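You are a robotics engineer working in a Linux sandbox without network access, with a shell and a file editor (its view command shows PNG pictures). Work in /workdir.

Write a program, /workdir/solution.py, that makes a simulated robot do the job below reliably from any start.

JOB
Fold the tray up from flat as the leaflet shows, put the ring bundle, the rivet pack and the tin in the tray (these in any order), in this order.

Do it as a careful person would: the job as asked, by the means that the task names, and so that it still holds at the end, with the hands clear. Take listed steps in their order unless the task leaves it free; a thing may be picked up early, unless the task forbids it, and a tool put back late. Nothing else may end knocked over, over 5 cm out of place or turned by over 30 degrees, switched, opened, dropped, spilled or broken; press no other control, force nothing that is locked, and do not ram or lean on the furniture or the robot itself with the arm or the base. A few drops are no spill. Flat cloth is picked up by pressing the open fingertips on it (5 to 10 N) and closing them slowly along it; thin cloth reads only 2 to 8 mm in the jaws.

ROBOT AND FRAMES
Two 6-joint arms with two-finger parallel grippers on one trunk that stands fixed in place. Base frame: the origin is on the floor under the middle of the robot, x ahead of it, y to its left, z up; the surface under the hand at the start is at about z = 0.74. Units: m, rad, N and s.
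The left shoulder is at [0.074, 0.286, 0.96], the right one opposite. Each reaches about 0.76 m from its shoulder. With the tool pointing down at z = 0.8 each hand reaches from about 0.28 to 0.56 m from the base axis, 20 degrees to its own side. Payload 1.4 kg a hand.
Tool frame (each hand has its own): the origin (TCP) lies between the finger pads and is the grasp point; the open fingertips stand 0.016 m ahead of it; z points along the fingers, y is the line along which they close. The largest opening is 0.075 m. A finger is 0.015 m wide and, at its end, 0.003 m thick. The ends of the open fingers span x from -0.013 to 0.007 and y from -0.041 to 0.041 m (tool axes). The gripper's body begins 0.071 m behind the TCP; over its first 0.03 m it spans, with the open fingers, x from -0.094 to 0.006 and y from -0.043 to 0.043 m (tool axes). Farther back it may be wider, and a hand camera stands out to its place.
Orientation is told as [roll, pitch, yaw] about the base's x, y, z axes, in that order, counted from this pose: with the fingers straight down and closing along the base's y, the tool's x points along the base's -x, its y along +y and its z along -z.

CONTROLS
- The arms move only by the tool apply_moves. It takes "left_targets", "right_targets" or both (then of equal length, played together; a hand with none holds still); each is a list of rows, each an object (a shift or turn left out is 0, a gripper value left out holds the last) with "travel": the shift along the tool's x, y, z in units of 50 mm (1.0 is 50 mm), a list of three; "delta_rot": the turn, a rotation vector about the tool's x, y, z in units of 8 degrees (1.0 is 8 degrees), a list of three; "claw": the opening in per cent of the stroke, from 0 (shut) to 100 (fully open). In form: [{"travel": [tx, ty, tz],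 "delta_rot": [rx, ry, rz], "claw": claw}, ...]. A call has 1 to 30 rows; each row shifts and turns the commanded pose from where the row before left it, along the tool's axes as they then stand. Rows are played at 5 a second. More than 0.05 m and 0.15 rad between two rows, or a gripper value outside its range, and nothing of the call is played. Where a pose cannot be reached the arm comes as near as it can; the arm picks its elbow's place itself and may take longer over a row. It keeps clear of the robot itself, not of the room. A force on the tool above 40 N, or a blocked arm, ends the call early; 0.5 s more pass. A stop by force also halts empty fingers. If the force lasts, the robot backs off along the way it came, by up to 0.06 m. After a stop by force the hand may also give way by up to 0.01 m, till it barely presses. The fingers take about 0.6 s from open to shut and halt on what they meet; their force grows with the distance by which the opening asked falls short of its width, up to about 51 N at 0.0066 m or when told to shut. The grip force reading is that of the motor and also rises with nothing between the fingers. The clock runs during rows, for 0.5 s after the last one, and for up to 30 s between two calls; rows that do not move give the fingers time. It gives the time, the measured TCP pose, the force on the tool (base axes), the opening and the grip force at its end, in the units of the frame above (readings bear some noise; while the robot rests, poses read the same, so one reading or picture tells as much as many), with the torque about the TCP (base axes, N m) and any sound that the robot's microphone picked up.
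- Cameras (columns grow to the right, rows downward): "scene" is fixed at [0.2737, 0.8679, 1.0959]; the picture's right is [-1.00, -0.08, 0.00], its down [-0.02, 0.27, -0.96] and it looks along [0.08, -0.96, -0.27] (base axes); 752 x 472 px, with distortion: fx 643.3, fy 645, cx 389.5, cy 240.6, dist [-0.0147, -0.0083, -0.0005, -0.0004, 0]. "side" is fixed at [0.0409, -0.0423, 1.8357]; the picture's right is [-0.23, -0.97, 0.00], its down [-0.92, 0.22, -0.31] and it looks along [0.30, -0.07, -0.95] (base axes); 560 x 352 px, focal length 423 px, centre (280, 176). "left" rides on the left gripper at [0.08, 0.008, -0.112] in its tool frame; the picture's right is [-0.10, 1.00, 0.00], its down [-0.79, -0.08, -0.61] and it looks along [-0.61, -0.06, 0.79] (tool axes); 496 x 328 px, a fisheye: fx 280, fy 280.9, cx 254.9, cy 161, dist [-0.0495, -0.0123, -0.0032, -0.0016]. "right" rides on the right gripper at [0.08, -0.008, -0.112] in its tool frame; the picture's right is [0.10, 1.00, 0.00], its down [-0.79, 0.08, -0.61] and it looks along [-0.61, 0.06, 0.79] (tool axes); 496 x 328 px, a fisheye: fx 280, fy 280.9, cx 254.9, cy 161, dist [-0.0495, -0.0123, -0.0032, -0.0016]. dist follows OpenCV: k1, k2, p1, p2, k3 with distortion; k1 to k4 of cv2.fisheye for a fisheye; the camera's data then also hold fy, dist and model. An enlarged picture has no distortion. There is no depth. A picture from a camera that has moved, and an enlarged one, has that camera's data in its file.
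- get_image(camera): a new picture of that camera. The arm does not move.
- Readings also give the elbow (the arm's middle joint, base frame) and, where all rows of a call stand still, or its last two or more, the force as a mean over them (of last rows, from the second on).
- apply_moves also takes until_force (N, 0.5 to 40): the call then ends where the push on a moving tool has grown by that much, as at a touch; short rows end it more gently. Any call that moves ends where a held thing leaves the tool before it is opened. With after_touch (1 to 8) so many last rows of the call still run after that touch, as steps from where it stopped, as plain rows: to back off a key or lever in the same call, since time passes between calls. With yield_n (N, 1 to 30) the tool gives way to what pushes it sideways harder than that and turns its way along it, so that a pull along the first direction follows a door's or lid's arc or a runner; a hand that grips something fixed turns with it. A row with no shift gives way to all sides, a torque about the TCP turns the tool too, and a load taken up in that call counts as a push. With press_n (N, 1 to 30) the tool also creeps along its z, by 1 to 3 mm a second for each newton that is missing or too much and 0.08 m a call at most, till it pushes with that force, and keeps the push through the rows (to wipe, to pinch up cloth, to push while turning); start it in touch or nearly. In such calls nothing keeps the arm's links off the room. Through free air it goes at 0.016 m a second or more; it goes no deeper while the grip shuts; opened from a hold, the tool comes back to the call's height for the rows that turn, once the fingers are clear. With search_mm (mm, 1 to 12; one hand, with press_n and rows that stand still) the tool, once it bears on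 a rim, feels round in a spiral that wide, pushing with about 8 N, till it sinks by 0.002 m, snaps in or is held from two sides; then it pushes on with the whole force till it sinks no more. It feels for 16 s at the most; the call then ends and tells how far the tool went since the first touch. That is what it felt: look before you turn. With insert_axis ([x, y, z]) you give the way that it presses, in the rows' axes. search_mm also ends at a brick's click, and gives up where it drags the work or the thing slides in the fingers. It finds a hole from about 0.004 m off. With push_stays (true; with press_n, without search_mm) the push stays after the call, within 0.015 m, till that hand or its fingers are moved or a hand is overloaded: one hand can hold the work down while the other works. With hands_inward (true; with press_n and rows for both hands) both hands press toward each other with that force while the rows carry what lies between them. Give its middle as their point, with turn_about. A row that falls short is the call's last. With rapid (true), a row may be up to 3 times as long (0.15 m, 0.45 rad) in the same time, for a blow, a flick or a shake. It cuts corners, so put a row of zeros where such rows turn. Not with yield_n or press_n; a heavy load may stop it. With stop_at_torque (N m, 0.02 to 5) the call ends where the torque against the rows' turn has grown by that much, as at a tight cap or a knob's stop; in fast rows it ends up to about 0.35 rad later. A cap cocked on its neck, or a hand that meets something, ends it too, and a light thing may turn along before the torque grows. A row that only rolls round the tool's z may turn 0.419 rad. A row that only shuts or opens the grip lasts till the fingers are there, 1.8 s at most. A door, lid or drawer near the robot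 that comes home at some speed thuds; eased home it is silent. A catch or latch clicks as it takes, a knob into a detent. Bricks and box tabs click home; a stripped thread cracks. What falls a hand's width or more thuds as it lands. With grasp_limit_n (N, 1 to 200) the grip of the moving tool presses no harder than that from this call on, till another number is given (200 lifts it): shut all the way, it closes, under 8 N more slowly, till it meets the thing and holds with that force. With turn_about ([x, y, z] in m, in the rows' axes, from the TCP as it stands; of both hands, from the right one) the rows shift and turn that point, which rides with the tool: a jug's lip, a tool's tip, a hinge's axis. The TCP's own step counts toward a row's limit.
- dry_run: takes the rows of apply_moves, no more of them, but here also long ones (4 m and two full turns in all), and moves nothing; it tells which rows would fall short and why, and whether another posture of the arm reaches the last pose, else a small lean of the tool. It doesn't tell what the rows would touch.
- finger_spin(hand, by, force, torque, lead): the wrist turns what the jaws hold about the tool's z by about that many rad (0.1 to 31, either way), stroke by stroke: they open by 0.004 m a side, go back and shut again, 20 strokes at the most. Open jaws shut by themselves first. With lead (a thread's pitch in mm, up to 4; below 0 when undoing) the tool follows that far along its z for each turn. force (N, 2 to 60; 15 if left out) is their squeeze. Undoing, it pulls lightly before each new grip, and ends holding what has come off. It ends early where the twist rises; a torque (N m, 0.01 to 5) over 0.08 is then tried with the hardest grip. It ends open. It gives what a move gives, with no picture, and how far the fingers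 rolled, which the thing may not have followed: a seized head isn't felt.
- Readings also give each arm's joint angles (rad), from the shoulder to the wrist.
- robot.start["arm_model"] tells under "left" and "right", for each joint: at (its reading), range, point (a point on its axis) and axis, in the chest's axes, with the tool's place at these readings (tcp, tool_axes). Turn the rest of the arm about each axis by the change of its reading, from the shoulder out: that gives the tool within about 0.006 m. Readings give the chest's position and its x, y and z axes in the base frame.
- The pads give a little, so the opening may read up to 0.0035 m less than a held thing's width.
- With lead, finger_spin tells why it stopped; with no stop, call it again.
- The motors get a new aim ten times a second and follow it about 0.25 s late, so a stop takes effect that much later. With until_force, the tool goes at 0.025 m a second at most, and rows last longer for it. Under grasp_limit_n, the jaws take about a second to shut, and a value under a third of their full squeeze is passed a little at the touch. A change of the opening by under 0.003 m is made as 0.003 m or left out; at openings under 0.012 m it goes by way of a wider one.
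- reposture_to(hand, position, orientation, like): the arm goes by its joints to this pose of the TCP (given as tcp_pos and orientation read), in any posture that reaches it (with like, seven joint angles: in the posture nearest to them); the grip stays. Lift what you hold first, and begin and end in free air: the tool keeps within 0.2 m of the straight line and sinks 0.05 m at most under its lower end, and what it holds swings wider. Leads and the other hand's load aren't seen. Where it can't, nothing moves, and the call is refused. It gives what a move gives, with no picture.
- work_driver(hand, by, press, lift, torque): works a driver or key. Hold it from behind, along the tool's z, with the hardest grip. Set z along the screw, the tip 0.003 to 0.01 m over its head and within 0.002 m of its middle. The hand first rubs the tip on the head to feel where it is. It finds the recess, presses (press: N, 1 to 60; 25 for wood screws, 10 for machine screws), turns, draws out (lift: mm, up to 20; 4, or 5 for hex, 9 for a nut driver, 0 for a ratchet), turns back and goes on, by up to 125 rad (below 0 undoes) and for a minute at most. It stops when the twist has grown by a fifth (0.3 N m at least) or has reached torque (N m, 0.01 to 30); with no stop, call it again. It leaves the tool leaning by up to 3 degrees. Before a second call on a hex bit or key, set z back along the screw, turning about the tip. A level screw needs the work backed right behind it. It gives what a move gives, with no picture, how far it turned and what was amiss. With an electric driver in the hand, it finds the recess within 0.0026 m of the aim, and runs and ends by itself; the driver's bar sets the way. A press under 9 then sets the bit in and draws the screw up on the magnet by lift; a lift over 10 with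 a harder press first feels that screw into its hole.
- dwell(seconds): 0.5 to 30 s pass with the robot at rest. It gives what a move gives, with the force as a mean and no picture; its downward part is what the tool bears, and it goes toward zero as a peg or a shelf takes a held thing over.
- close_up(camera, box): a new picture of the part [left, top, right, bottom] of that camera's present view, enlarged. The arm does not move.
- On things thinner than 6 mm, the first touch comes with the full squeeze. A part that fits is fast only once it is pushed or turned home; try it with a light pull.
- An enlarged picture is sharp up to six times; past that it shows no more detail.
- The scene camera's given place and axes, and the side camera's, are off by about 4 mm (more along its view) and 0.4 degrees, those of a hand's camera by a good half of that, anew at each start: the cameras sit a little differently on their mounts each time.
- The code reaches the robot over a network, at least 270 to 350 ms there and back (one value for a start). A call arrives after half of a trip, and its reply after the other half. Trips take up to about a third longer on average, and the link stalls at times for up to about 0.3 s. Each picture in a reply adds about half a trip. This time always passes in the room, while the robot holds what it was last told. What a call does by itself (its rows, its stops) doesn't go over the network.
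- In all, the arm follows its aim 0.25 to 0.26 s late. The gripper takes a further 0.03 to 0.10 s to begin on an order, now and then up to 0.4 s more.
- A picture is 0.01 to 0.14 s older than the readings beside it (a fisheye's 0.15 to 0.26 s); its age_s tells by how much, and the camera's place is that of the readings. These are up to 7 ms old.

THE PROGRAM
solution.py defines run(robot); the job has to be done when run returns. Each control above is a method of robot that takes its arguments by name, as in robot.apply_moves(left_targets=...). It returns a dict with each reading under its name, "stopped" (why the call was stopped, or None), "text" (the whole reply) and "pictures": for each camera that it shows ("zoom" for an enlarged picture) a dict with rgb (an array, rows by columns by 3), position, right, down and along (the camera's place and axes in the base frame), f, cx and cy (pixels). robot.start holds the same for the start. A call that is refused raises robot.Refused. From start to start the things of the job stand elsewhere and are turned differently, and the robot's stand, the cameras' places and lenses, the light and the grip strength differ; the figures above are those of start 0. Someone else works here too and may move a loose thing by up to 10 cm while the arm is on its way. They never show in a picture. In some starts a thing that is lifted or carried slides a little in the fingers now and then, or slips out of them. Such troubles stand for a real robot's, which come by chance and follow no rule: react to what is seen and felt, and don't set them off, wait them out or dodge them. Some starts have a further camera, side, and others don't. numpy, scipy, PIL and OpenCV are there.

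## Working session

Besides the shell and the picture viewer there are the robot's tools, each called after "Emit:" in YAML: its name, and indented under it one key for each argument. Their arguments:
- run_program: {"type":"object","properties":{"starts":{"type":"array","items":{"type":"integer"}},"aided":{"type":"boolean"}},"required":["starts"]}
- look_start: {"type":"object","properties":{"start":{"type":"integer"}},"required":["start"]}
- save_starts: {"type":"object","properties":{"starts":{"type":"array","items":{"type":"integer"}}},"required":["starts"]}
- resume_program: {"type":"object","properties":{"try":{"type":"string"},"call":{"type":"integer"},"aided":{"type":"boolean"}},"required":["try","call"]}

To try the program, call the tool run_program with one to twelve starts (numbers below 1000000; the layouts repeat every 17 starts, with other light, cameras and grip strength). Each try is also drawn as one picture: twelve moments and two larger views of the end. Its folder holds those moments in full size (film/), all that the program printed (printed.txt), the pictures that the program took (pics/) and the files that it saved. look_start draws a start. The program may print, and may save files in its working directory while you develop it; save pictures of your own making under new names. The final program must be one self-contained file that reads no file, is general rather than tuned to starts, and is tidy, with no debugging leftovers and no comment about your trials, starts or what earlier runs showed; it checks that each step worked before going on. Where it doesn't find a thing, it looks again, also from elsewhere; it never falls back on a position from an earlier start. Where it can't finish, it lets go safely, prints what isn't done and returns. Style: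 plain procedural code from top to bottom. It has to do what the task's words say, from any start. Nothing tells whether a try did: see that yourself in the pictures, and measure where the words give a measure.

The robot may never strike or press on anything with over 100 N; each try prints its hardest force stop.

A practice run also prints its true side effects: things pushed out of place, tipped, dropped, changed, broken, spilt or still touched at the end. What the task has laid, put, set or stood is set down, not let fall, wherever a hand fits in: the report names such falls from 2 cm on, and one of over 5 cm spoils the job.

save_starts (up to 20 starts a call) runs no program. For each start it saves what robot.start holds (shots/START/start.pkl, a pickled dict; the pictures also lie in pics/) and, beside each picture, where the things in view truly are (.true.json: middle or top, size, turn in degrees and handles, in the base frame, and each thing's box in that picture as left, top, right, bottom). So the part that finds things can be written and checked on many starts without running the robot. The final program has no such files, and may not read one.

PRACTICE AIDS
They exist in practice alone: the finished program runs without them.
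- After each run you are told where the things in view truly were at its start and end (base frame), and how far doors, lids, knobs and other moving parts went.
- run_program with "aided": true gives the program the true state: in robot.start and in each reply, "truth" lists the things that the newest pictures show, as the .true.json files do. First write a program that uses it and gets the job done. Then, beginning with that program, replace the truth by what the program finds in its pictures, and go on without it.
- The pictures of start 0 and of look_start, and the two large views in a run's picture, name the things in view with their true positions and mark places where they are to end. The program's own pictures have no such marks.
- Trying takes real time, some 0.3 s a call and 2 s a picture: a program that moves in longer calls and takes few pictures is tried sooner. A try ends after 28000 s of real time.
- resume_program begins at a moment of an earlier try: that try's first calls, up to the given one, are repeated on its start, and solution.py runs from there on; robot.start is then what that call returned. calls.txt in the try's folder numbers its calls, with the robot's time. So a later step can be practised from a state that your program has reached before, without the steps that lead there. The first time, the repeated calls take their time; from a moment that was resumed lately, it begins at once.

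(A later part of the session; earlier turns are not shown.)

```bash
cd /workdir && ls runs | tail -15 && wc -l solution.py && md5sum solution.py && ls runs/063_start1000 | head -20
```

```text
062_start317
062_start318
062_start319
063_start1000
063_start1001
063_start1002
063_start1003
063_start1004
063_start1005
063_start1006
063_start1007
063_start1008
063_start1009
063_start1010
063_start1011
1405 solution.py
1ee102b6ebfdf644d63c595f41653fb6  solution.py
calls.txt
film
film.png
pics
printed.txt
solution.py
```

View /workdir/runs/063_start1000/film.png

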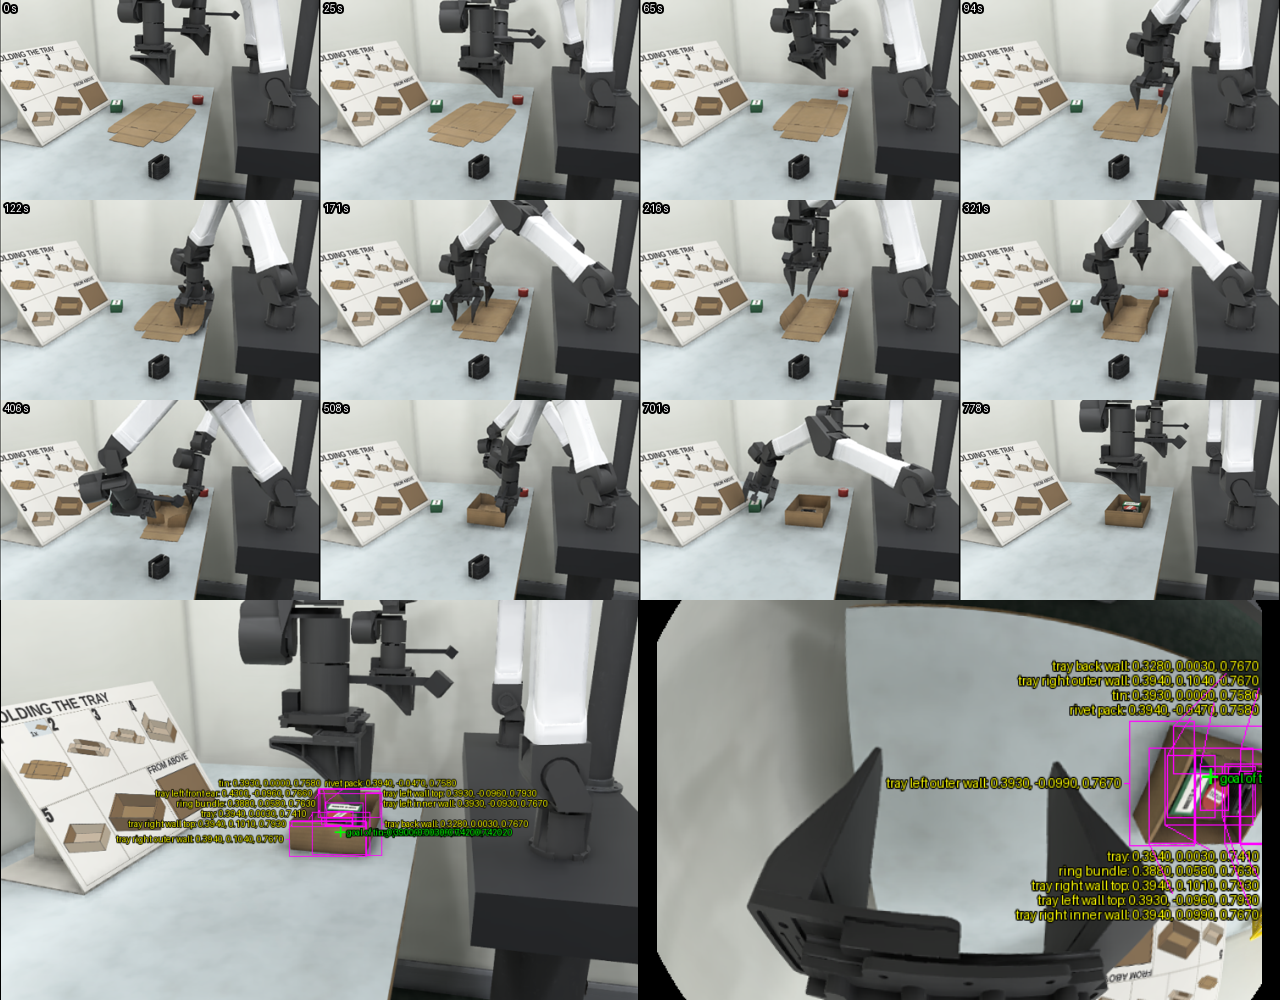

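Emit:
run_program:
  starts: [1012,1013,1014,1015,1016,2001,2005,2009,2013,2017]
  aided: false

```text
start 1012: the program ran to its end; ended at 776 s after 346 calls; force stops 0; side effects: none; picture: runs/064_start1012/film.png
truly, at the start (base frame, m): tray middle [0.387, 0.049, 0.741], turned -114.0 degrees; ring bundle middle [0.23, 0.241, 0.761], turned 176.0 degrees; tray inside top [0.391, 0.048, 0.742], turned -114.0 degrees; rivet pack middle [0.498, -0.154, 0.756], turned -112.0 degrees; tin middle [0.339, -0.24, 0.756], turned 1.0 degrees; tray front wall middle [0.303, 0.088, 0.741], turned to 0.0 degrees (shut 90.0, open 0.0); tray left front ear middle [0.358, 0.203, 0.741], turned to 0.0 degrees (shut 90.0, open 0.0); tray right inner wall middle [0.311, -0.117, 0.741], turned to 0.0 degrees (shut 90.0, open 0.0); tray right wall top middle [0.323, -0.092, 0.741], turned to 0.0 degrees (shut 90.0, open 0.0); tray left outer wall middle [0.44, 0.165, 0.741], turned to 0.0 degrees (shut 90.0, open 0.0); tray right front ear middle [0.252, -0.029, 0.741], turned to 0.0 degrees (shut 90.0, open 0.0); tray right outer wall middle [0.334, -0.066, 0.741], turned to 0.0 degrees (shut 90.0, open 0.0); tray left wall top middle [0.451, 0.191, 0.741], turned to 0.0 degrees (shut 90.0, open 0.0); tray left inner wall middle [0.463, 0.216, 0.741], turned to 0.0 degrees (shut 90.0, open 0.0); tray back wall middle [0.471, 0.011, 0.741], turned to 0.0 degrees (shut 90.0, open 0.0); tray right back ear middle [0.417, -0.104, 0.741], turned to 0.0 degrees (shut 90.0, open 0.0)
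truly, at the end (base frame, m): tray middle [0.401, 0.016, 0.741], turned -87.0 degrees; ring bundle middle [0.398, 0.07, 0.763], turned -176.0 degrees; tray inside top [0.405, 0.017, 0.742], turned -87.0 degrees; rivet pack middle [0.407, -0.032, 0.758], turned -177.0 degrees; tin middle [0.399, 0.021, 0.758], turned 60.0 degrees; tray right wall top middle [0.406, -0.082, 0.793], turned to 88.5 degrees (shut 90.0, open 0.0); tray right front ear middle [0.369, -0.084, 0.766], turned to 89.6 degrees (shut 90.0, open 0.0); tray left wall top middle [0.396, 0.115, 0.793], turned to 88.2 degrees (shut 90.0, open 0.0); tray left front ear middle [0.359, 0.113, 0.766], turned to 89.6 degrees (shut 90.0, open 0.0); tray right outer wall middle [0.406, -0.084, 0.767], turned to 89.5 degrees (shut 90.0, open 0.0); tray right inner wall middle [0.406, -0.08, 0.767], turned to 92.0 degrees (shut 90.0, open 0.0); tray left outer wall middle [0.396, 0.117, 0.767], turned to 89.5 degrees (shut 90.0, open 0.0); tray left inner wall middle [0.396, 0.113, 0.767], turned to 92.0 degrees (shut 90.0, open 0.0); tray right back ear middle [0.443, -0.08, 0.766], turned to 89.6 degrees (shut 90.0, open 0.0); tray left back ear middle [0.433, 0.117, 0.766], turned to 89.6 degrees (shut 90.0, open 0.0); tray front wall middle [0.335, 0.013, 0.767], turned to 89.2 degrees (shut 90.0, open 0.0)
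truly, parts that move: tray front wall turns from 90 (shut) to 0 (open) degrees: 0 at the start, 0 to 143.1 on the way, 89.2 at the end; tray left front ear turns from 90 (shut) to 0 (open) degrees: 0 at the start, -11.2 to 168.2 on the way, 89.6 at the end; tray right inner wall turns from 90 (shut) to 0 (open) degrees: 0 at the start, 0 to 109.2 on the way, 92 at the end; tray right wall top turns from 90 (shut) to 0 (open) degrees: 0 at the start, 0 to 133.4 on the way, 88.5 at the end; tray left outer wall turns from 90 (shut) to 0 (open) degrees: 0 at the start, 0 to 90.5 on the way, 89.5 at the end; tray right front ear turns from 90 (shut) to 0 (open) degrees: 0 at the start, -11.2 to 166.5 on the way, 89.6 at the end; tray right outer wall turns from 90 (shut) to 0 (open) degrees: 0 at the start, 0 to 90.5 on the way, 89.5 at the end; tray left wall top turns from 90 (shut) to 0 (open) degrees: 0 at the start, 0 to 128.7 on the way, 88.2 at the end
Trouble as I put the tin in the tray: the tin is not in the jaws
The tray is folded and the three things are in it.

start 1013: the program ran to its end; ended at 717 s after 310 calls; force stops 0; side effects: none; picture: runs/064_start1013/film.png
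truly, at the start (base frame, m): tray middle [0.42, 0.131, 0.741], turned 117.0 degrees; ring bundle middle [0.539, 0.491, 0.761], turned -161.0 degrees; tray inside top [0.416, 0.129, 0.742], turned 117.0 degrees; rivet pack middle [0.412, -0.174, 0.756], turned 124.0 degrees; tin middle [0.261, -0.232, 0.756], turned 53.0 degrees; tray right back ear middle [0.282, 0.204, 0.741], turned to 0.0 degrees (shut 90.0, open 0.0); tray right outer wall middle [0.363, 0.244, 0.741], turned to 0.0 degrees (shut 90.0, open 0.0); tray right wall top middle [0.35, 0.27, 0.741], turned to 0.0 degrees (shut 90.0, open 0.0); tray right inner wall middle [0.338, 0.294, 0.741], turned to 0.0 degrees (shut 90.0, open 0.0); tray left back ear middle [0.396, -0.024, 0.741], turned to 0.0 degrees (shut 90.0, open 0.0); tray back wall middle [0.337, 0.089, 0.741], turned to 0.0 degrees (shut 90.0, open 0.0); tray right front ear middle [0.444, 0.285, 0.741], turned to 0.0 degrees (shut 90.0, open 0.0); tray front wall middle [0.502, 0.172, 0.741], turned to 0.0 degrees (shut 90.0, open 0.0); tray left outer wall middle [0.477, 0.017, 0.741], turned to 0.0 degrees (shut 90.0, open 0.0); tray left wall top middle [0.489, -0.008, 0.741], turned to 0.0 degrees (shut 90.0, open 0.0); tray left inner wall middle [0.502, -0.033, 0.741], turned to 0.0 degrees (shut 90.0, open 0.0)
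truly, at the end (base frame, m): tray middle [0.387, 0.009, 0.741], turned 93.0 degrees; ring bundle middle [0.384, 0.062, 0.763], turned -177.0 degrees; tray inside top [0.383, 0.009, 0.742], turned 93.0 degrees; rivet pack middle [0.391, -0.041, 0.758], turned -177.0 degrees; tin middle [0.387, 0.011, 0.758], turned 84.0 degrees; tray left wall top middle [0.393, -0.09, 0.793], turned to 88.3 degrees (shut 90.0, open 0.0); tray right wall top middle [0.382, 0.107, 0.793], turned to 88.2 degrees (shut 90.0, open 0.0); tray left back ear middle [0.356, -0.092, 0.766], turned to 89.6 degrees (shut 90.0, open 0.0); tray right back ear middle [0.345, 0.105, 0.766], turned to 89.6 degrees (shut 90.0, open 0.0); tray left outer wall middle [0.393, -0.092, 0.767], turned to 89.5 degrees (shut 90.0, open 0.0); tray right outer wall middle [0.382, 0.11, 0.767], turned to 89.5 degrees (shut 90.0, open 0.0); tray left inner wall middle [0.393, -0.087, 0.767], turned to 90.9 degrees (shut 90.0, open 0.0); tray right inner wall middle [0.382, 0.105, 0.767], turned to 92.0 degrees (shut 90.0, open 0.0); tray left front ear middle [0.43, -0.088, 0.766], turned to 89.6 degrees (shut 90.0, open 0.0); tray right front ear middle [0.419, 0.109, 0.766], turned to 89.6 degrees (shut 90.0, open 0.0); tray back wall middle [0.321, 0.005, 0.767], turned to 89.7 degrees (shut 90.0, open 0.0)
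truly, parts that move: tray right back ear turns from 90 (shut) to 0 (open) degrees: 0 at the start, -17.8 to 168.3 on the way, 89.6 at the end; tray right outer wall turns from 90 (shut) to 0 (open) degrees: 0 at the start, 0 to 90.5 on the way, 89.5 at the end; tray right wall top turns from 90 (shut) to 0 (open) degrees: 0 at the start, 0 to 132.6 on the way, 88.2 at the end; tray right inner wall turns from 90 (shut) to 0 (open) degrees: 0 at the start, 0 to 106.8 on the way, 92 at the end; tray left back ear turns from 90 (shut) to 0 (open) degrees: 0 at the start, -17.8 to 167.4 on the way, 89.6 at the end; tray back wall turns from 90 (shut) to 0 (open) degrees: 0 at the start, 0 to 145.6 on the way, 89.7 at the end; tray right front ear turns from 90 (shut) to 0 (open) degrees: 0 at the start, -18.6 to 170 on the way, 89.6 at the end; tray front wall turns from 90 (shut) to 0 (open) degrees: 0 at the start, 0 to 145.6 on the way, 89.4 at the end
The tray is folded and the three things are in it.

start 1014: the program ran to its end; ended at 729 s after 311 calls; force stops 0; side effects: none; picture: runs/064_start1014/film.png
truly, at the start (base frame, m): tray middle [0.363, 0.011, 0.741], turned -79.0 degrees; ring bundle middle [0.554, 0.272, 0.761], turned 127.0 degrees; tray inside top [0.367, 0.011, 0.742], turned -79.0 degrees; rivet pack middle [0.51, -0.345, 0.756], turned -109.0 degrees; tin middle [0.318, -0.252, 0.756], turned 106.0 degrees; tray right front ear middle [0.299, -0.132, 0.741], turned to 0.0 degrees (shut 90.0, open 0.0); tray left front ear middle [0.249, 0.118, 0.741], turned to 0.0 degrees (shut 90.0, open 0.0); tray right wall top middle [0.394, -0.141, 0.741], turned to 0.0 degrees (shut 90.0, open 0.0); tray right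 outer wall middle [0.388, -0.114, 0.741], turned to 0.0 degrees (shut 90.0, open 0.0); tray right inner wall middle [0.399, -0.169, 0.741], turned to 0.0 degrees (shut 90.0, open 0.0); tray left outer wall middle [0.337, 0.135, 0.741], turned to 0.0 degrees (shut 90.0, open 0.0); tray left wall top middle [0.332, 0.163, 0.741], turned to 0.0 degrees (shut 90.0, open 0.0); tray front wall middle [0.272, -0.008, 0.741], turned to 0.0 degrees (shut 90.0, open 0.0); tray left inner wall middle [0.326, 0.19, 0.741], turned to 0.0 degrees (shut 90.0, open 0.0); tray left back ear middle [0.426, 0.154, 0.741], turned to 0.0 degrees (shut 90.0, open 0.0); tray right back ear middle [0.477, -0.096, 0.741], turned to 0.0 degrees (shut 90.0, open 0.0)
truly, at the end (base frame, m): tray middle [0.402, -0.007, 0.741], turned -90.0 degrees; ring bundle middle [0.401, 0.048, 0.763], turned 179.0 degrees; tray inside top [0.406, -0.007, 0.742], turned -90.0 degrees; rivet pack middle [0.403, -0.056, 0.758], turned -179.0 degrees; tin middle [0.4, -0.003, 0.758], turned 168.0 degrees; tray left wall top middle [0.401, 0.092, 0.793], turned to 88.5 degrees (shut 90.0, open 0.0); tray right wall top middle [0.403, -0.106, 0.793], turned to 89.2 degrees (shut 90.0, open 0.0); tray left front ear middle [0.364, 0.091, 0.766], turned to 89.6 degrees (shut 90.0, open 0.0); tray right front ear middle [0.366, -0.106, 0.766], turned to 89.6 degrees (shut 90.0, open 0.0); tray left outer wall middle [0.401, 0.094, 0.767], turned to 89.5 degrees (shut 90.0, open 0.0); tray left inner wall middle [0.401, 0.089, 0.767], turned to 90.7 degrees (shut 90.0, open 0.0); tray right outer wall middle [0.403, -0.108, 0.767], turned to 89.5 degrees (shut 90.0, open 0.0); tray right inner wall middle [0.403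, -0.103, 0.767], turned to 90.8 degrees (shut 90.0, open 0.0); tray left back ear middle [0.438, 0.092, 0.766], turned to 89.6 degrees (shut 90.0, open 0.0); tray right back ear middle [0.44, -0.105, 0.766], turned to 89.6 degrees (shut 90.0, open 0.0); tray front wall middle [0.336, -0.007, 0.767], turned to 89.3 degrees (shut 90.0, open 0.0)
truly, parts that move: tray right front ear turns from 90 (shut) to 0 (open) degrees: 0 at the start, -16.5 to 169.9 on the way, 89.6 at the end; tray left front ear turns from 90 (shut) to 0 (open) degrees: 0 at the start, -16.5 to 167.5 on the way, 89.6 at the end; tray right wall top turns from 90 (shut) to 0 (open) degrees: 0 at the start, 0 to 122.1 on the way, 89.2 at the end; tray right outer wall turns from 90 (shut) to 0 (open) degrees: 0 at the start, 0 to 90.5 on the way, 89.5 at the end; tray right inner wall turns from 90 (shut) to 0 (open) degrees: 0 at the start, 0 to 103.4 on the way, 90.8 at the end; tray left outer wall turns from 90 (shut) to 0 (open) degrees: 0 at the start, 0 to 90.5 on the way, 89.5 at the end; tray left wall top turns from 90 (shut) to 0 (open) degrees: 0 at the start, 0 to 129.9 on the way, 88.5 at the end; tray front wall turns from 90 (shut) to 0 (open) degrees: 0 at the start, 0 to 145.1 on the way, 89.3 at the end
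The tray is folded and the three things are in it.

start 1015: the program ran to its end; ended at 750 s after 326 calls; force stops 0; side effects: none; picture: runs/064_start1015/film.png
truly, at the start (base frame, m): tray middle [0.388, 0.101, 0.741], turned 20.0 degrees; ring bundle middle [0.4, 0.445, 0.761], turned 48.0 degrees; tray inside top [0.386, 0.105, 0.742], turned 20.0 degrees; rivet pack middle [0.457, -0.263, 0.756], turned 93.0 degrees; tin middle [0.531, -0.059, 0.756], turned -35.0 degrees; tray left back ear middle [0.237, 0.144, 0.741], turned to 0.0 degrees (shut 90.0, open 0.0); tray back wall middle [0.357, 0.188, 0.741], turned to 0.0 degrees (shut 90.0, open 0.0); tray left outer wall middle [0.268, 0.059, 0.741], turned to 0.0 degrees (shut 90.0, open 0.0); tray left wall top middle [0.241, 0.049, 0.741], turned to 0.0 degrees (shut 90.0, open 0.0); tray left front ear middle [0.298, -0.027, 0.741], turned to 0.0 degrees (shut 90.0, open 0.0); tray left inner wall middle [0.215, 0.04, 0.741], turned to 0.0 degrees (shut 90.0, open 0.0); tray front wall middle [0.419, 0.015, 0.741], turned to 0.0 degrees (shut 90.0, open 0.0); tray right back ear middle [0.477, 0.23, 0.741], turned to 0.0 degrees (shut 90.0, open 0.0); tray right outer wall middle [0.507, 0.144, 0.741], turned to 0.0 degrees (shut 90.0, open 0.0); tray right wall top middle [0.534, 0.154, 0.741], turned to 0.0 degrees (shut 90.0, open 0.0); tray right front ear middle [0.538, 0.059, 0.741], turned to 0.0 degrees (shut 90.0, open 0.0)
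truly, at the end (base frame, m): tray middle [0.399, -0.001, 0.741], turned 88.0 degrees; ring bundle middle [0.396, 0.053, 0.763], turned 2.0 degrees; tray inside top [0.395, -0.001, 0.742], turned 88.0 degrees; rivet pack middle [0.395, -0.051, 0.758], turned -2.0 degrees; tin middle [0.394, 0.006, 0.758], turned 21.0 degrees; tray left wall top middle [0.396, -0.1, 0.793], turned to 88.4 degrees (shut 90.0, open 0.0); tray right wall top middle [0.402, 0.098, 0.793], turned to 88.8 degrees (shut 90.0, open 0.0); tray left back ear middle [0.359, -0.098, 0.766], turned to 89.6 degrees (shut 90.0, open 0.0); tray right back ear middle [0.365, 0.099, 0.766], turned to 89.6 degrees (shut 90.0, open 0.0); tray left outer wall middle [0.396, -0.102, 0.767], turned to 89.5 degrees (shut 90.0, open 0.0); tray left inner wall middle [0.396, -0.097, 0.767], turned to 90.8 degrees (shut 90.0, open 0.0); tray right outer wall middle [0.402, 0.1, 0.767], turned to 89.5 degrees (shut 90.0, open 0.0); tray right inner wall middle [0.402, 0.095, 0.767], turned to 90.4 degrees (shut 90.0, open 0.0); tray left front ear middle [0.433, -0.101, 0.766], turned to 89.6 degrees (shut 90.0, open 0.0); tray right front ear middle [0.439, 0.096, 0.766], turned to 89.6 degrees (shut 90.0, open 0.0); tray back wall middle [0.333, 0.001, 0.767], turned to 89.7 degrees (shut 90.0, open 0.0)
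truly, parts that move: tray left back ear turns from 90 (shut) to 0 (open) degrees: 0 at the start, -15.1 to 168.1 on the way, 89.6 at the end; tray back wall turns from 90 (shut) to 0 (open) degrees: 0 at the start, 0 to 145 on the way, 89.7 at the end; tray left outer wall turns from 90 (shut) to 0 (open) degrees: 0 at the start, -0.5 to 90.5 on the way, 89.5 at the end; tray left wall top turns from 90 (shut) to 0 (open) degrees: 0 at the start, 0 to 128 on the way, 88.4 at the end; tray left front ear turns from 90 (shut) to 0 (open) degrees: 0 at the start, -20.1 to 169.8 on the way, 89.6 at the end; tray left inner wall turns from 90 (shut) to 0 (open) degrees: 0 at the start, 0 to 102.4 on the way, 90.8 at the end; tray front wall turns from 90 (shut) to 0 (open) degrees: 0 at the start, 0 to 146.1 on the way, 89.4 at the end; tray right back ear turns from 90 (shut) to 0 (open) degrees: 0 at the start, -15.1 to 169.6 on the way, 89.6 at the end
Trouble as I put the tin in the tray: the tin is not in the jaws
The tray is folded and the three things are in it.

start 1016: the program ran to its end; ended at 792 s after 350 calls; force stops 0; side effects: none; picture: runs/064_start1016/film.png
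truly, at the start (base frame, m): tray middle [0.44, 0.003, 0.741], turned -91.0 degrees; ring bundle middle [0.335, 0.347, 0.761], turned -79.0 degrees; tray inside top [0.444, 0.003, 0.742], turned -91.0 degrees; rivet pack middle [0.609, -0.258, 0.756], turned -86.0 degrees; tin middle [0.34, -0.293, 0.756], turned 132.0 degrees; tray right front ear middle [0.347, -0.123, 0.741], turned to 0.0 degrees (shut 90.0, open 0.0); tray right wall top middle [0.437, -0.152, 0.741], turned to 0.0 degrees (shut 90.0, open 0.0); tray right inner wall middle [0.437, -0.18, 0.741], turned to 0.0 degrees (shut 90.0, open 0.0); tray right outer wall middle [0.438, -0.124, 0.741], turned to 0.0 degrees (shut 90.0, open 0.0); tray front wall middle [0.348, 0.004, 0.741], turned to 0.0 degrees (shut 90.0, open 0.0); tray left front ear middle [0.351, 0.132, 0.741], turned to 0.0 degrees (shut 90.0, open 0.0); tray right back ear middle [0.528, -0.126, 0.741], turned to 0.0 degrees (shut 90.0, open 0.0); tray left outer wall middle [0.442, 0.13, 0.741], turned to 0.0 degrees (shut 90.0, open 0.0); tray back wall middle [0.532, 0.002, 0.741], turned to 0.0 degrees (shut 90.0, open 0.0); tray left wall top middle [0.442, 0.158, 0.741], turned to 0.0 degrees (shut 90.0, open 0.0); tray left inner wall middle [0.443, 0.186, 0.741], turned to 0.0 degrees (shut 90.0, open 0.0)
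truly, at the end (base frame, m): tray middle [0.386, -0.002, 0.741], turned -89.0 degrees; ring bundle middle [0.381, 0.05, 0.763], turned 1.0 degrees; tray inside top [0.39, -0.002, 0.742], turned -89.0 degrees; rivet pack middle [0.389, -0.055, 0.758], turned -179.0 degrees; tin middle [0.382, 0.002, 0.758], turned -168.0 degrees; tray right wall top middle [0.388, -0.101, 0.793], turned to 88.8 degrees (shut 90.0, open 0.0); tray left wall top middle [0.384, 0.097, 0.793], turned to 88.5 degrees (shut 90.0, open 0.0); tray right front ear middle [0.351, -0.101, 0.766], turned to 89.6 degrees (shut 90.0, open 0.0); tray left front ear middle [0.347, 0.096, 0.766], turned to 89.6 degrees (shut 90.0, open 0.0); tray right outer wall middle [0.388, -0.103, 0.767], turned to 89.5 degrees (shut 90.0, open 0.0); tray left outer wall middle [0.384, 0.099, 0.767], turned to 89.5 degrees (shut 90.0, open 0.0); tray right inner wall middle [0.388, -0.098, 0.767], turned to 91.6 degrees (shut 90.0, open 0.0); tray left inner wall middle [0.384, 0.094, 0.767], turned to 91.7 degrees (shut 90.0, open 0.0); tray left back ear middle [0.421, 0.097, 0.766], turned to 89.6 degrees (shut 90.0, open 0.0); tray right back ear middle [0.425, -0.1, 0.766], turned to 89.6 degrees (shut 90.0, open 0.0); tray front wall middle [0.32, -0.003, 0.767], turned to 89.8 degrees (shut 90.0, open 0.0)
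truly, parts that move: tray right front ear turns from 90 (shut) to 0 (open) degrees: 0 at the start, -20.1 to 167.4 on the way, 89.6 at the end; tray right wall top turns from 90 (shut) to 0 (open) degrees: 0 at the start, 0 to 119.6 on the way, 88.8 at the end; tray right inner wall turns from 90 (shut) to 0 (open) degrees: 0 at the start, 0 to 106.9 on the way, 91.6 at the end; tray right outer wall turns from 90 (shut) to 0 (open) degrees: 0 at the start, 0 to 90.5 on the way, 89.5 at the end; tray front wall turns from 90 (shut) to 0 (open) degrees: 0 at the start, 0 to 146.5 on the way, 89.8 at the end; tray left front ear turns from 90 (shut) to 0 (open) degrees: 0 at the start, -20.1 to 164.7 on the way, 89.6 at the end; tray right back ear turns from 90 (shut) to 0 (open) degrees: 0 at the start, -17.8 to 168.1 on the way, 89.6 at the end; tray left outer wall turns from 90 (shut) to 0 (open) degrees: 0 at the start, 0 to 90.5 on the way, 89.5 at the end
Trouble as I put the rivet pack in the tray: the rivet pack is not in the jaws
The tray is folded and the three things are in it.

start 2001: the program ran to its end; ended at 760 s after 326 calls; force stops 0; side effects: none; picture: runs/064_start2001/film.png
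truly, at the start (base frame, m): tray middle [0.388, 0.101, 0.741], turned 20.0 degrees; ring bundle middle [0.4, 0.445, 0.761], turned 48.0 degrees; tray inside top [0.386, 0.105, 0.742], turned 20.0 degrees; rivet pack middle [0.457, -0.263, 0.756], turned 93.0 degrees; tin middle [0.531, -0.059, 0.756], turned -35.0 degrees; tray left back ear middle [0.237, 0.144, 0.741], turned to 0.0 degrees (shut 90.0, open 0.0); tray back wall middle [0.357, 0.188, 0.741], turned to 0.0 degrees (shut 90.0, open 0.0); tray left outer wall middle [0.268, 0.059, 0.741], turned to 0.0 degrees (shut 90.0, open 0.0); tray left wall top middle [0.241, 0.049, 0.741], turned to 0.0 degrees (shut 90.0, open 0.0); tray left inner wall middle [0.215, 0.04, 0.741], turned to 0.0 degrees (shut 90.0, open 0.0); tray left front ear middle [0.298, -0.027, 0.741], turned to 0.0 degrees (shut 90.0, open 0.0); tray right back ear middle [0.477, 0.23, 0.741], turned to 0.0 degrees (shut 90.0, open 0.0); tray front wall middle [0.419, 0.015, 0.741], turned to 0.0 degrees (shut 90.0, open 0.0); tray right outer wall middle [0.507, 0.144, 0.741], turned to 0.0 degrees (shut 90.0, open 0.0); tray right wall top middle [0.534, 0.154, 0.741], turned to 0.0 degrees (shut 90.0, open 0.0); tray right inner wall middle [0.56, 0.163, 0.741], turned to 0.0 degrees (shut 90.0, open 0.0)
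truly, at the end (base frame, m): tray middle [0.397, 0.004, 0.741], turned 89.0 degrees; ring bundle middle [0.399, 0.057, 0.763], turned 4.0 degrees; tray inside top [0.393, 0.004, 0.742], turned 89.0 degrees; rivet pack middle [0.395, -0.045, 0.758], turned -2.0 degrees; tin middle [0.399, 0.006, 0.758], turned 24.0 degrees; tray left wall top middle [0.396, -0.095, 0.793], turned to 88.5 degrees (shut 90.0, open 0.0); tray right wall top middle [0.398, 0.102, 0.793], turned to 88.1 degrees (shut 90.0, open 0.0); tray left back ear middle [0.359, -0.095, 0.765], turned to 89.6 degrees (shut 90.0, open 0.0); tray right back ear middle [0.362, 0.103, 0.765], turned to 89.6 degrees (shut 90.0, open 0.0); tray left outer wall middle [0.396, -0.097, 0.767], turned to 89.5 degrees (shut 90.0, open 0.0); tray right outer wall middle [0.399, 0.105, 0.767], turned to 89.5 degrees (shut 90.0, open 0.0); tray left inner wall middle [0.396, -0.093, 0.767], turned to 91.9 degrees (shut 90.0, open 0.0); tray right inner wall middle [0.398, 0.1, 0.767], turned to 92.1 degrees (shut 90.0, open 0.0); tray left front ear middle [0.433, -0.096, 0.766], turned to 89.6 degrees (shut 90.0, open 0.0); tray right front ear middle [0.435, 0.102, 0.766], turned to 89.6 degrees (shut 90.0, open 0.0); tray back wall middle [0.331, 0.004, 0.767], turned to 90.2 degrees (shut 90.0, open 0.0)
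truly, parts that move: tray left back ear turns from 90 (shut) to 0 (open) degrees: 0 at the start, -25.9 to 167.3 on the way, 89.6 at the end; tray back wall turns from 90 (shut) to 0 (open) degrees: 0 at the start, 0 to 152.2 on the way, 90.2 at the end; tray left outer wall turns from 90 (shut) to 0 (open) degrees: 0 at the start, 0 to 90.5 on the way, 89.5 at the end; tray left wall top turns from 90 (shut) to 0 (open) degrees: 0 at the start, 0 to 127.6 on the way, 88.5 at the end; tray left inner wall turns from 90 (shut) to 0 (open) degrees: 0 at the start, 0 to 106.7 on the way, 91.9 at the end; tray left front ear turns from 90 (shut) to 0 (open) degrees: 0 at the start, -17.6 to 170.3 on the way, 89.6 at the end; tray right back ear turns from 90 (shut) to 0 (open) degrees: 0 at the start, -25.9 to 167.9 on the way, 89.6 at the end; tray front wall turns from 90 (shut) to 0 (open) degrees: 0 at the start, 0 to 145.3 on the way, 89.4 at the end
The tray is folded and the three things are in it.

start 2005: the program ran to its end; ended at 694 s after 306 calls; force stops 0; side effects: rivet pack was let fall 3 cm into its place; picture: runs/064_start2005/film.png
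truly, at the start (base frame, m): tray middle [0.442, 0.181, 0.741], turned 88.0 degrees; ring bundle middle [0.541, 0.39, 0.761], turned -111.0 degrees; tray inside top [0.438, 0.181, 0.742], turned 88.0 degrees; rivet pack middle [0.568, -0.151, 0.756], turned -173.0 degrees; tin middle [0.478, -0.117, 0.756], turned 174.0 degrees; tray right back ear middle [0.356, 0.312, 0.741], turned to 0.0 degrees (shut 90.0, open 0.0); tray back wall middle [0.35, 0.184, 0.741], turned to 0.0 degrees (shut 90.0, open 0.0); tray right outer wall middle [0.447, 0.308, 0.741], turned to 0.0 degrees (shut 90.0, open 0.0); tray right wall top middle [0.448, 0.336, 0.741], turned to 0.0 degrees (shut 90.0, open 0.0); tray right inner wall middle [0.449, 0.364, 0.741], turned to 0.0 degrees (shut 90.0, open 0.0); tray left back ear middle [0.347, 0.057, 0.741], turned to 0.0 degrees (shut 90.0, open 0.0); tray right front ear middle [0.537, 0.305, 0.741], turned to 0.0 degrees (shut 90.0, open 0.0); tray left outer wall middle [0.438, 0.054, 0.741], turned to 0.0 degrees (shut 90.0, open 0.0); tray front wall middle [0.534, 0.178, 0.741], turned to 0.0 degrees (shut 90.0, open 0.0); tray left wall top middle [0.437, 0.026, 0.741], turned to 0.0 degrees (shut 90.0, open 0.0); tray left inner wall middle [0.436, -0.002, 0.741], turned to 0.0 degrees (shut 90.0, open 0.0)
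truly, at the end (base frame, m): tray middle [0.405, -0.003, 0.741], turned 90.0 degrees; ring bundle middle [0.406, 0.051, 0.763], turned -179.0 degrees; tray inside top [0.401, -0.003, 0.742], turned 90.0 degrees; rivet pack middle [0.463, -0.216, 0.756], turned -178.0 degrees; tin middle [0.316, -0.265, 0.756], turned 173.0 degrees; tray right wall top middle [0.405, 0.096, 0.793], turned to 88.6 degrees (shut 90.0, open 0.0); tray left wall top middle [0.404, -0.102, 0.793], turned to 88.4 degrees (shut 90.0, open 0.0); tray left back ear middle [0.367, -0.102, 0.766], turned to 89.6 degrees (shut 90.0, open 0.0); tray right back ear middle [0.368, 0.096, 0.766], turned to 89.6 degrees (shut 90.0, open 0.0); tray left outer wall middle [0.404, -0.104, 0.767], turned to 89.5 degrees (shut 90.0, open 0.0); tray right outer wall middle [0.405, 0.098, 0.767], turned to 89.5 degrees (shut 90.0, open 0.0); tray left inner wall middle [0.404, -0.099, 0.767], turned to 90.8 degrees (shut 90.0, open 0.0); tray right inner wall middle [0.405, 0.093, 0.767], turned to 90.6 degrees (shut 90.0, open 0.0); tray right front ear middle [0.442, 0.095, 0.766], turned to 89.6 degrees (shut 90.0, open 0.0); tray left front ear middle [0.441, -0.102, 0.766], turned to 89.6 degrees (shut 90.0, open 0.0); tray back wall middle [0.338, -0.003, 0.767], turned to 89.3 degrees (shut 90.0, open 0.0)
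truly, parts that move: tray right back ear turns from 90 (shut) to 0 (open) degrees: 0 at the start, -13.4 to 168.6 on the way, 89.6 at the end; tray back wall turns from 90 (shut) to 0 (open) degrees: 0 at the start, 0 to 144.2 on the way, 89.3 at the end; tray right outer wall turns from 90 (shut) to 0 (open) degrees: 0 at the start, -0.8 to 90.5 on the way, 89.5 at the end; tray right wall top turns from 90 (shut) to 0 (open) degrees: 0 at the start, 0 to 129.5 on the way, 88.6 at the end; tray right inner wall turns from 90 (shut) to 0 (open) degrees: 0 at the start, 0 to 100.6 on the way, 90.6 at the end; tray left back ear turns from 90 (shut) to 0 (open) degrees: 0 at the start, -13.4 to 168 on the way, 89.6 at the end; tray right front ear turns from 90 (shut) to 0 (open) degrees: 0 at the start, -8.6 to 171.9 on the way, 89.6 at the end; tray left outer wall turns from 90 (shut) to 0 (open) degrees: 0 at the start, 0 to 90.5 on the way, 89.5 at the end
Trouble as I put the rivet pack in the tray: stopped in row 16 (right hand): the held thing left the tool; the commanded pose is now the measured one
Trouble as I put the rivet pack in the tray: the rivet pack is out of reach
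Trouble as I put the rivet pack in the tray: the rivet pack is out of reach
Trouble as I put the rivet pack in the tray: the rivet pack is out of reach
Trouble as I put the rivet pack in the tray: the rivet pack is out of reach
Trouble as I put the rivet pack in the tray: the rivet pack is out of reach
Stopped: could not put the rivet pack in the tray.
Not done: put the rivet pack in the tray; put the tin in the tray.

start 2009: the program ran to its end; ended at 775 s after 337 calls; force stops 1, the hardest at 40 N; side effects: none; picture: runs/064_start2009/film.png
truly, at the start (base frame, m): tray middle [0.405, -0.076, 0.741], turned -113.0 degrees; ring bundle middle [0.51, 0.224, 0.761], turned -107.0 degrees; tray inside top [0.409, -0.078, 0.742], turned -113.0 degrees; rivet pack middle [0.505, -0.351, 0.756], turned -175.0 degrees; tin middle [0.333, -0.338, 0.756], turned 6.0 degrees; tray right inner wall middle [0.335, -0.245, 0.741], turned to 0.0 degrees (shut 90.0, open 0.0); tray right wall top middle [0.346, -0.219, 0.741], turned to 0.0 degrees (shut 90.0, open 0.0); tray front wall middle [0.32, -0.041, 0.741], turned to 0.0 degrees (shut 90.0, open 0.0); tray right outer wall middle [0.357, -0.193, 0.741], turned to 0.0 degrees (shut 90.0, open 0.0); tray left front ear middle [0.371, 0.077, 0.741], turned to 0.0 degrees (shut 90.0, open 0.0); tray right back ear middle [0.44, -0.229, 0.741], turned to 0.0 degrees (shut 90.0, open 0.0); tray right front ear middle [0.273, -0.159, 0.741], turned to 0.0 degrees (shut 90.0, open 0.0); tray left outer wall middle [0.454, 0.041, 0.741], turned to 0.0 degrees (shut 90.0, open 0.0); tray left wall top middle [0.465, 0.067, 0.741], turned to 0.0 degrees (shut 90.0, open 0.0); tray left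 inner wall middle [0.475, 0.093, 0.741], turned to 0.0 degrees (shut 90.0, open 0.0); tray back wall middle [0.49, -0.111, 0.741], turned to 0.0 degrees (shut 90.0, open 0.0)
truly, at the end (base frame, m): tray middle [0.41, -0.007, 0.741], turned -92.0 degrees; ring bundle middle [0.411, 0.048, 0.763], turned -2.0 degrees; tray inside top [0.414, -0.008, 0.742], turned -92.0 degrees; rivet pack middle [0.407, -0.058, 0.758], turned 178.0 degrees; tin middle [0.412, -0.002, 0.758], turned 65.0 degrees; tray right wall top middle [0.406, -0.106, 0.793], turned to 88.4 degrees (shut 90.0, open 0.0); tray left wall top middle [0.413, 0.091, 0.793], turned to 88.2 degrees (shut 90.0, open 0.0); tray right front ear middle [0.369, -0.105, 0.766], turned to 89.6 degrees (shut 90.0, open 0.0); tray left front ear middle [0.376, 0.092, 0.766], turned to 89.6 degrees (shut 90.0, open 0.0); tray right outer wall middle [0.406, -0.108, 0.767], turned to 89.5 degrees (shut 90.0, open 0.0); tray left outer wall middle [0.413, 0.093, 0.767], turned to 89.5 degrees (shut 90.0, open 0.0); tray right inner wall middle [0.406, -0.104, 0.767], turned to 92.1 degrees (shut 90.0, open 0.0); tray left inner wall middle [0.413, 0.089, 0.767], turned to 92.0 degrees (shut 90.0, open 0.0); tray right back ear middle [0.443, -0.107, 0.766], turned to 89.6 degrees (shut 90.0, open 0.0); tray left back ear middle [0.45, 0.09, 0.766], turned to 89.6 degrees (shut 90.0, open 0.0); tray front wall middle [0.343, -0.005, 0.767], turned to 89.4 degrees (shut 90.0, open 0.0)
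truly, parts that move: tray right inner wall turns from 90 (shut) to 0 (open) degrees: 0 at the start, 0 to 107.8 on the way, 92.1 at the end; tray right wall top turns from 90 (shut) to 0 (open) degrees: 0 at the start, 0 to 131.1 on the way, 88.4 at the end; tray front wall turns from 90 (shut) to 0 (open) degrees: 0 at the start, 0 to 143.1 on the way, 89.4 at the end; tray right outer wall turns from 90 (shut) to 0 (open) degrees: 0 at the start, 0 to 89.8 on the way, 89.5 at the end; tray left front ear turns from 90 (shut) to 0 (open) degrees: 0 at the start, -11.3 to 171.3 on the way, 89.6 at the end; tray right back ear turns from 90 (shut) to 0 (open) degrees: 0 at the start, -5 to 169.6 on the way, 89.6 at the end; tray right front ear turns from 90 (shut) to 0 (open) degrees: 0 at the start, -11.3 to 167.8 on the way, 89.6 at the end; tray left outer wall turns from 90 (shut) to 0 (open) degrees: 0 at the start, 0 to 90.6 on the way, 89.5 at the end
Trouble as I close an end: stopped in row 4 (left hand): the force on the tool passed its limit at 40 N (the readings are from after the stop); the commanded pose is now the measured one
The tray is folded and the three things are in it.

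start 2013: the program ran to its end; ended at 738 s after 313 calls; force stops 0; side effects: none; picture: runs/064_start2013/film.png
truly, at the start (base frame, m): tray middle [0.434, 0.055, 0.741], turned -114.0 degrees; ring bundle middle [0.291, 0.31, 0.761], turned 84.0 degrees; tray inside top [0.438, 0.053, 0.742], turned -114.0 degrees; rivet pack middle [0.551, -0.197, 0.756], turned -143.0 degrees; tin middle [0.341, -0.244, 0.756], turned -54.0 degrees; tray right inner wall middle [0.36, -0.113, 0.741], turned to 0.0 degrees (shut 90.0, open 0.0); tray right wall top middle [0.372, -0.087, 0.741], turned to 0.0 degrees (shut 90.0, open 0.0); tray right outer wall middle [0.383, -0.062, 0.741], turned to 0.0 degrees (shut 90.0, open 0.0); tray right back ear middle [0.466, -0.099, 0.741], turned to 0.0 degrees (shut 90.0, open 0.0); tray front wall middle [0.35, 0.092, 0.741], turned to 0.0 degrees (shut 90.0, open 0.0); tray right front ear middle [0.3, -0.026, 0.741], turned to 0.0 degrees (shut 90.0, open 0.0); tray left front ear middle [0.403, 0.208, 0.741], turned to 0.0 degrees (shut 90.0, open 0.0); tray left outer wall middle [0.485, 0.171, 0.741], turned to 0.0 degrees (shut 90.0, open 0.0); tray left wall top middle [0.497, 0.197, 0.741], turned to 0.0 degrees (shut 90.0, open 0.0); tray back wall middle [0.518, 0.018, 0.741], turned to 0.0 degrees (shut 90.0, open 0.0); tray left inner wall middle [0.508, 0.222, 0.741], turned to 0.0 degrees (shut 90.0, open 0.0)
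truly, at the end (base frame, m): tray middle [0.405, 0.001, 0.741], turned -91.0 degrees; ring bundle middle [0.405, 0.055, 0.763], turned 179.0 degrees; tray inside top [0.409, 0.001, 0.742], turned -91.0 degrees; rivet pack middle [0.408, -0.049, 0.758], turned 178.0 degrees; tin middle [0.406, 0.003, 0.758], turned 6.0 degrees; tray left wall top middle [0.407, 0.1, 0.793], turned to 88.3 degrees (shut 90.0, open 0.0); tray right wall top middle [0.403, -0.098, 0.793], turned to 88.5 degrees (shut 90.0, open 0.0); tray left front ear middle [0.371, 0.1, 0.766], turned to 89.6 degrees (shut 90.0, open 0.0); tray left outer wall middle [0.407, 0.102, 0.767], turned to 89.5 degrees (shut 90.0, open 0.0); tray right outer wall middle [0.403, -0.1, 0.767], turned to 89.5 degrees (shut 90.0, open 0.0); tray left inner wall middle [0.407, 0.097, 0.767], turned to 90.9 degrees (shut 90.0, open 0.0); tray right inner wall middle [0.403, -0.095, 0.767], turned to 90.7 degrees (shut 90.0, open 0.0); tray left back ear middle [0.444, 0.099, 0.766], turned to 89.6 degrees (shut 90.0, open 0.0); tray right back ear middle [0.44, -0.098, 0.766], turned to 89.6 degrees (shut 90.0, open 0.0); tray front wall middle [0.339, 0.002, 0.767], turned to 89.9 degrees (shut 90.0, open 0.0); tray back wall middle [0.472, 0.0, 0.767], turned to 89.4 degrees (shut 90.0, open 0.0)
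truly, parts that move: tray right inner wall turns from 90 (shut) to 0 (open) degrees: 0 at the start, 0 to 99.2 on the way, 90.7 at the end; tray right wall top turns from 90 (shut) to 0 (open) degrees: 0 at the start, 0 to 133 on the way, 88.5 at the end; tray right outer wall turns from 90 (shut) to 0 (open) degrees: 0 at the start, 0 to 90.5 on the way, 89.5 at the end; tray right back ear turns from 90 (shut) to 0 (open) degrees: 0 at the start, -5 to 170.5 on the way, 89.6 at the end; tray front wall turns from 90 (shut) to 0 (open) degrees: 0 at the start, 0 to 143.5 on the way, 89.9 at the end; tray right front ear turns from 90 (shut) to 0 (open) degrees: 0 at the start, -11.9 to 168.3 on the way, 89.6 at the end; tray left front ear turns from 90 (shut) to 0 (open) degrees: 0 at the start, -11.9 to 168.1 on the way, 89.6 at the end; tray left outer wall turns from 90 (shut) to 0 (open) degrees: 0 at the start, 0 to 90.5 on the way, 89.5 at the end
The tray is folded and the three things are in it.

start 2017: the program ran to its end; ended at 708 s after 305 calls; force stops 0; side effects: none; picture: runs/064_start2017/film.png
truly, at the start (base frame, m): tray middle [0.363, 0.011, 0.741], turned -79.0 degrees; ring bundle middle [0.554, 0.272, 0.761], turned 127.0 degrees; tray inside top [0.367, 0.011, 0.742], turned -79.0 degrees; rivet pack middle [0.51, -0.345, 0.756], turned -109.0 degrees; tin middle [0.318, -0.252, 0.756], turned 106.0 degrees; tray right inner wall middle [0.399, -0.169, 0.741], turned to 0.0 degrees (shut 90.0, open 0.0); tray right wall top middle [0.394, -0.141, 0.741], turned to 0.0 degrees (shut 90.0, open 0.0); tray right outer wall middle [0.388, -0.114, 0.741], turned to 0.0 degrees (shut 90.0, open 0.0);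 tray right front ear middle [0.299, -0.132, 0.741], turned to 0.0 degrees (shut 90.0, open 0.0); touch-up pen middle [0.365, 0.712, 0.817], turned -90.0 degrees; tray right back ear middle [0.477, -0.096, 0.741], turned to 0.0 degrees (shut 90.0, open 0.0); pen holder middle [0.366, 0.745, 0.773], turned -90.0 degrees; tray front wall middle [0.272, -0.008, 0.741], turned to 0.0 degrees (shut 90.0, open 0.0); tray back wall middle [0.453, 0.029, 0.741], turned to 0.0 degrees (shut 90.0, open 0.0); tray left inner wall middle [0.326, 0.19, 0.741], turned to 0.0 degrees (shut 90.0, open 0.0); tray left wall top middle [0.332, 0.163, 0.741], turned to 0.0 degrees (shut 90.0, open 0.0)
truly, at the end (base frame, m): tray middle [0.391, -0.001, 0.741], turned -90.0 degrees; ring bundle middle [0.395, 0.056, 0.763], turned -176.0 degrees; tray inside top [0.395, -0.001, 0.742], turned -90.0 degrees; rivet pack middle [0.392, -0.048, 0.758], turned 179.0 degrees; tin middle [0.392, 0.005, 0.758], turned 167.0 degrees; tray left wall top middle [0.391, 0.098, 0.793], turned to 88.9 degrees (shut 90.0, open 0.0); tray left front ear middle [0.354, 0.098, 0.766], turned to 89.6 degrees (shut 90.0, open 0.0); tray right wall top middle [0.391, -0.1, 0.793], turned to 88.5 degrees (shut 90.0, open 0.0); tray left outer wall middle [0.391, 0.1, 0.767], turned to 89.5 degrees (shut 90.0, open 0.0); tray right front ear middle [0.354, -0.1, 0.766], turned to 89.6 degrees (shut 90.0, open 0.0); tray left inner wall middle [0.391, 0.095, 0.767], turned to 90.3 degrees (shut 90.0, open 0.0); tray right outer wall middle [0.391, -0.102, 0.767], turned to 89.5 degrees (shut 90.0, open 0.0); tray right inner wall middle [0.391, -0.097, 0.767], turned to 92.0 degrees (shut 90.0, open 0.0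); tray left back ear middle [0.428, 0.098, 0.766], turned to 89.6 degrees (shut 90.0, open 0.0); tray right back ear middle [0.428, -0.1, 0.766], turned to 89.6 degrees (shut 90.0, open 0.0); tray front wall middle [0.324, -0.001, 0.767], turned to 89.2 degrees (shut 90.0, open 0.0)
truly, parts that move: tray right inner wall turns from 90 (shut) to 0 (open) degrees: 0 at the start, 0 to 105.6 on the way, 92 at the end; tray right wall top turns from 90 (shut) to 0 (open) degrees: 0 at the start, 0 to 124.2 on the way, 88.5 at the end; tray right outer wall turns from 90 (shut) to 0 (open) degrees: 0 at the start, 0 to 90.5 on the way, 89.5 at the end; tray right front ear turns from 90 (shut) to 0 (open) degrees: 0 at the start, -12.1 to 167 on the way, 89.6 at the end; tray right back ear turns from 90 (shut) to 0 (open) degrees: 0 at the start, -9.5 to 168.8 on the way, 89.6 at the end; tray front wall turns from 90 (shut) to 0 (open) degrees: 0 at the start, 0 to 143.6 on the way, 89.2 at the end; tray back wall turns from 90 (shut) to 0 (open) degrees: 0 at the start, 0 to 142.2 on the way, 89.4 at the end; tray left inner wall turns from 90 (shut) to 0 (open) degrees: 0 at the start, 0 to 103.3 on the way, 90.3 at the end
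The tray is folded and the three things are in it.
```

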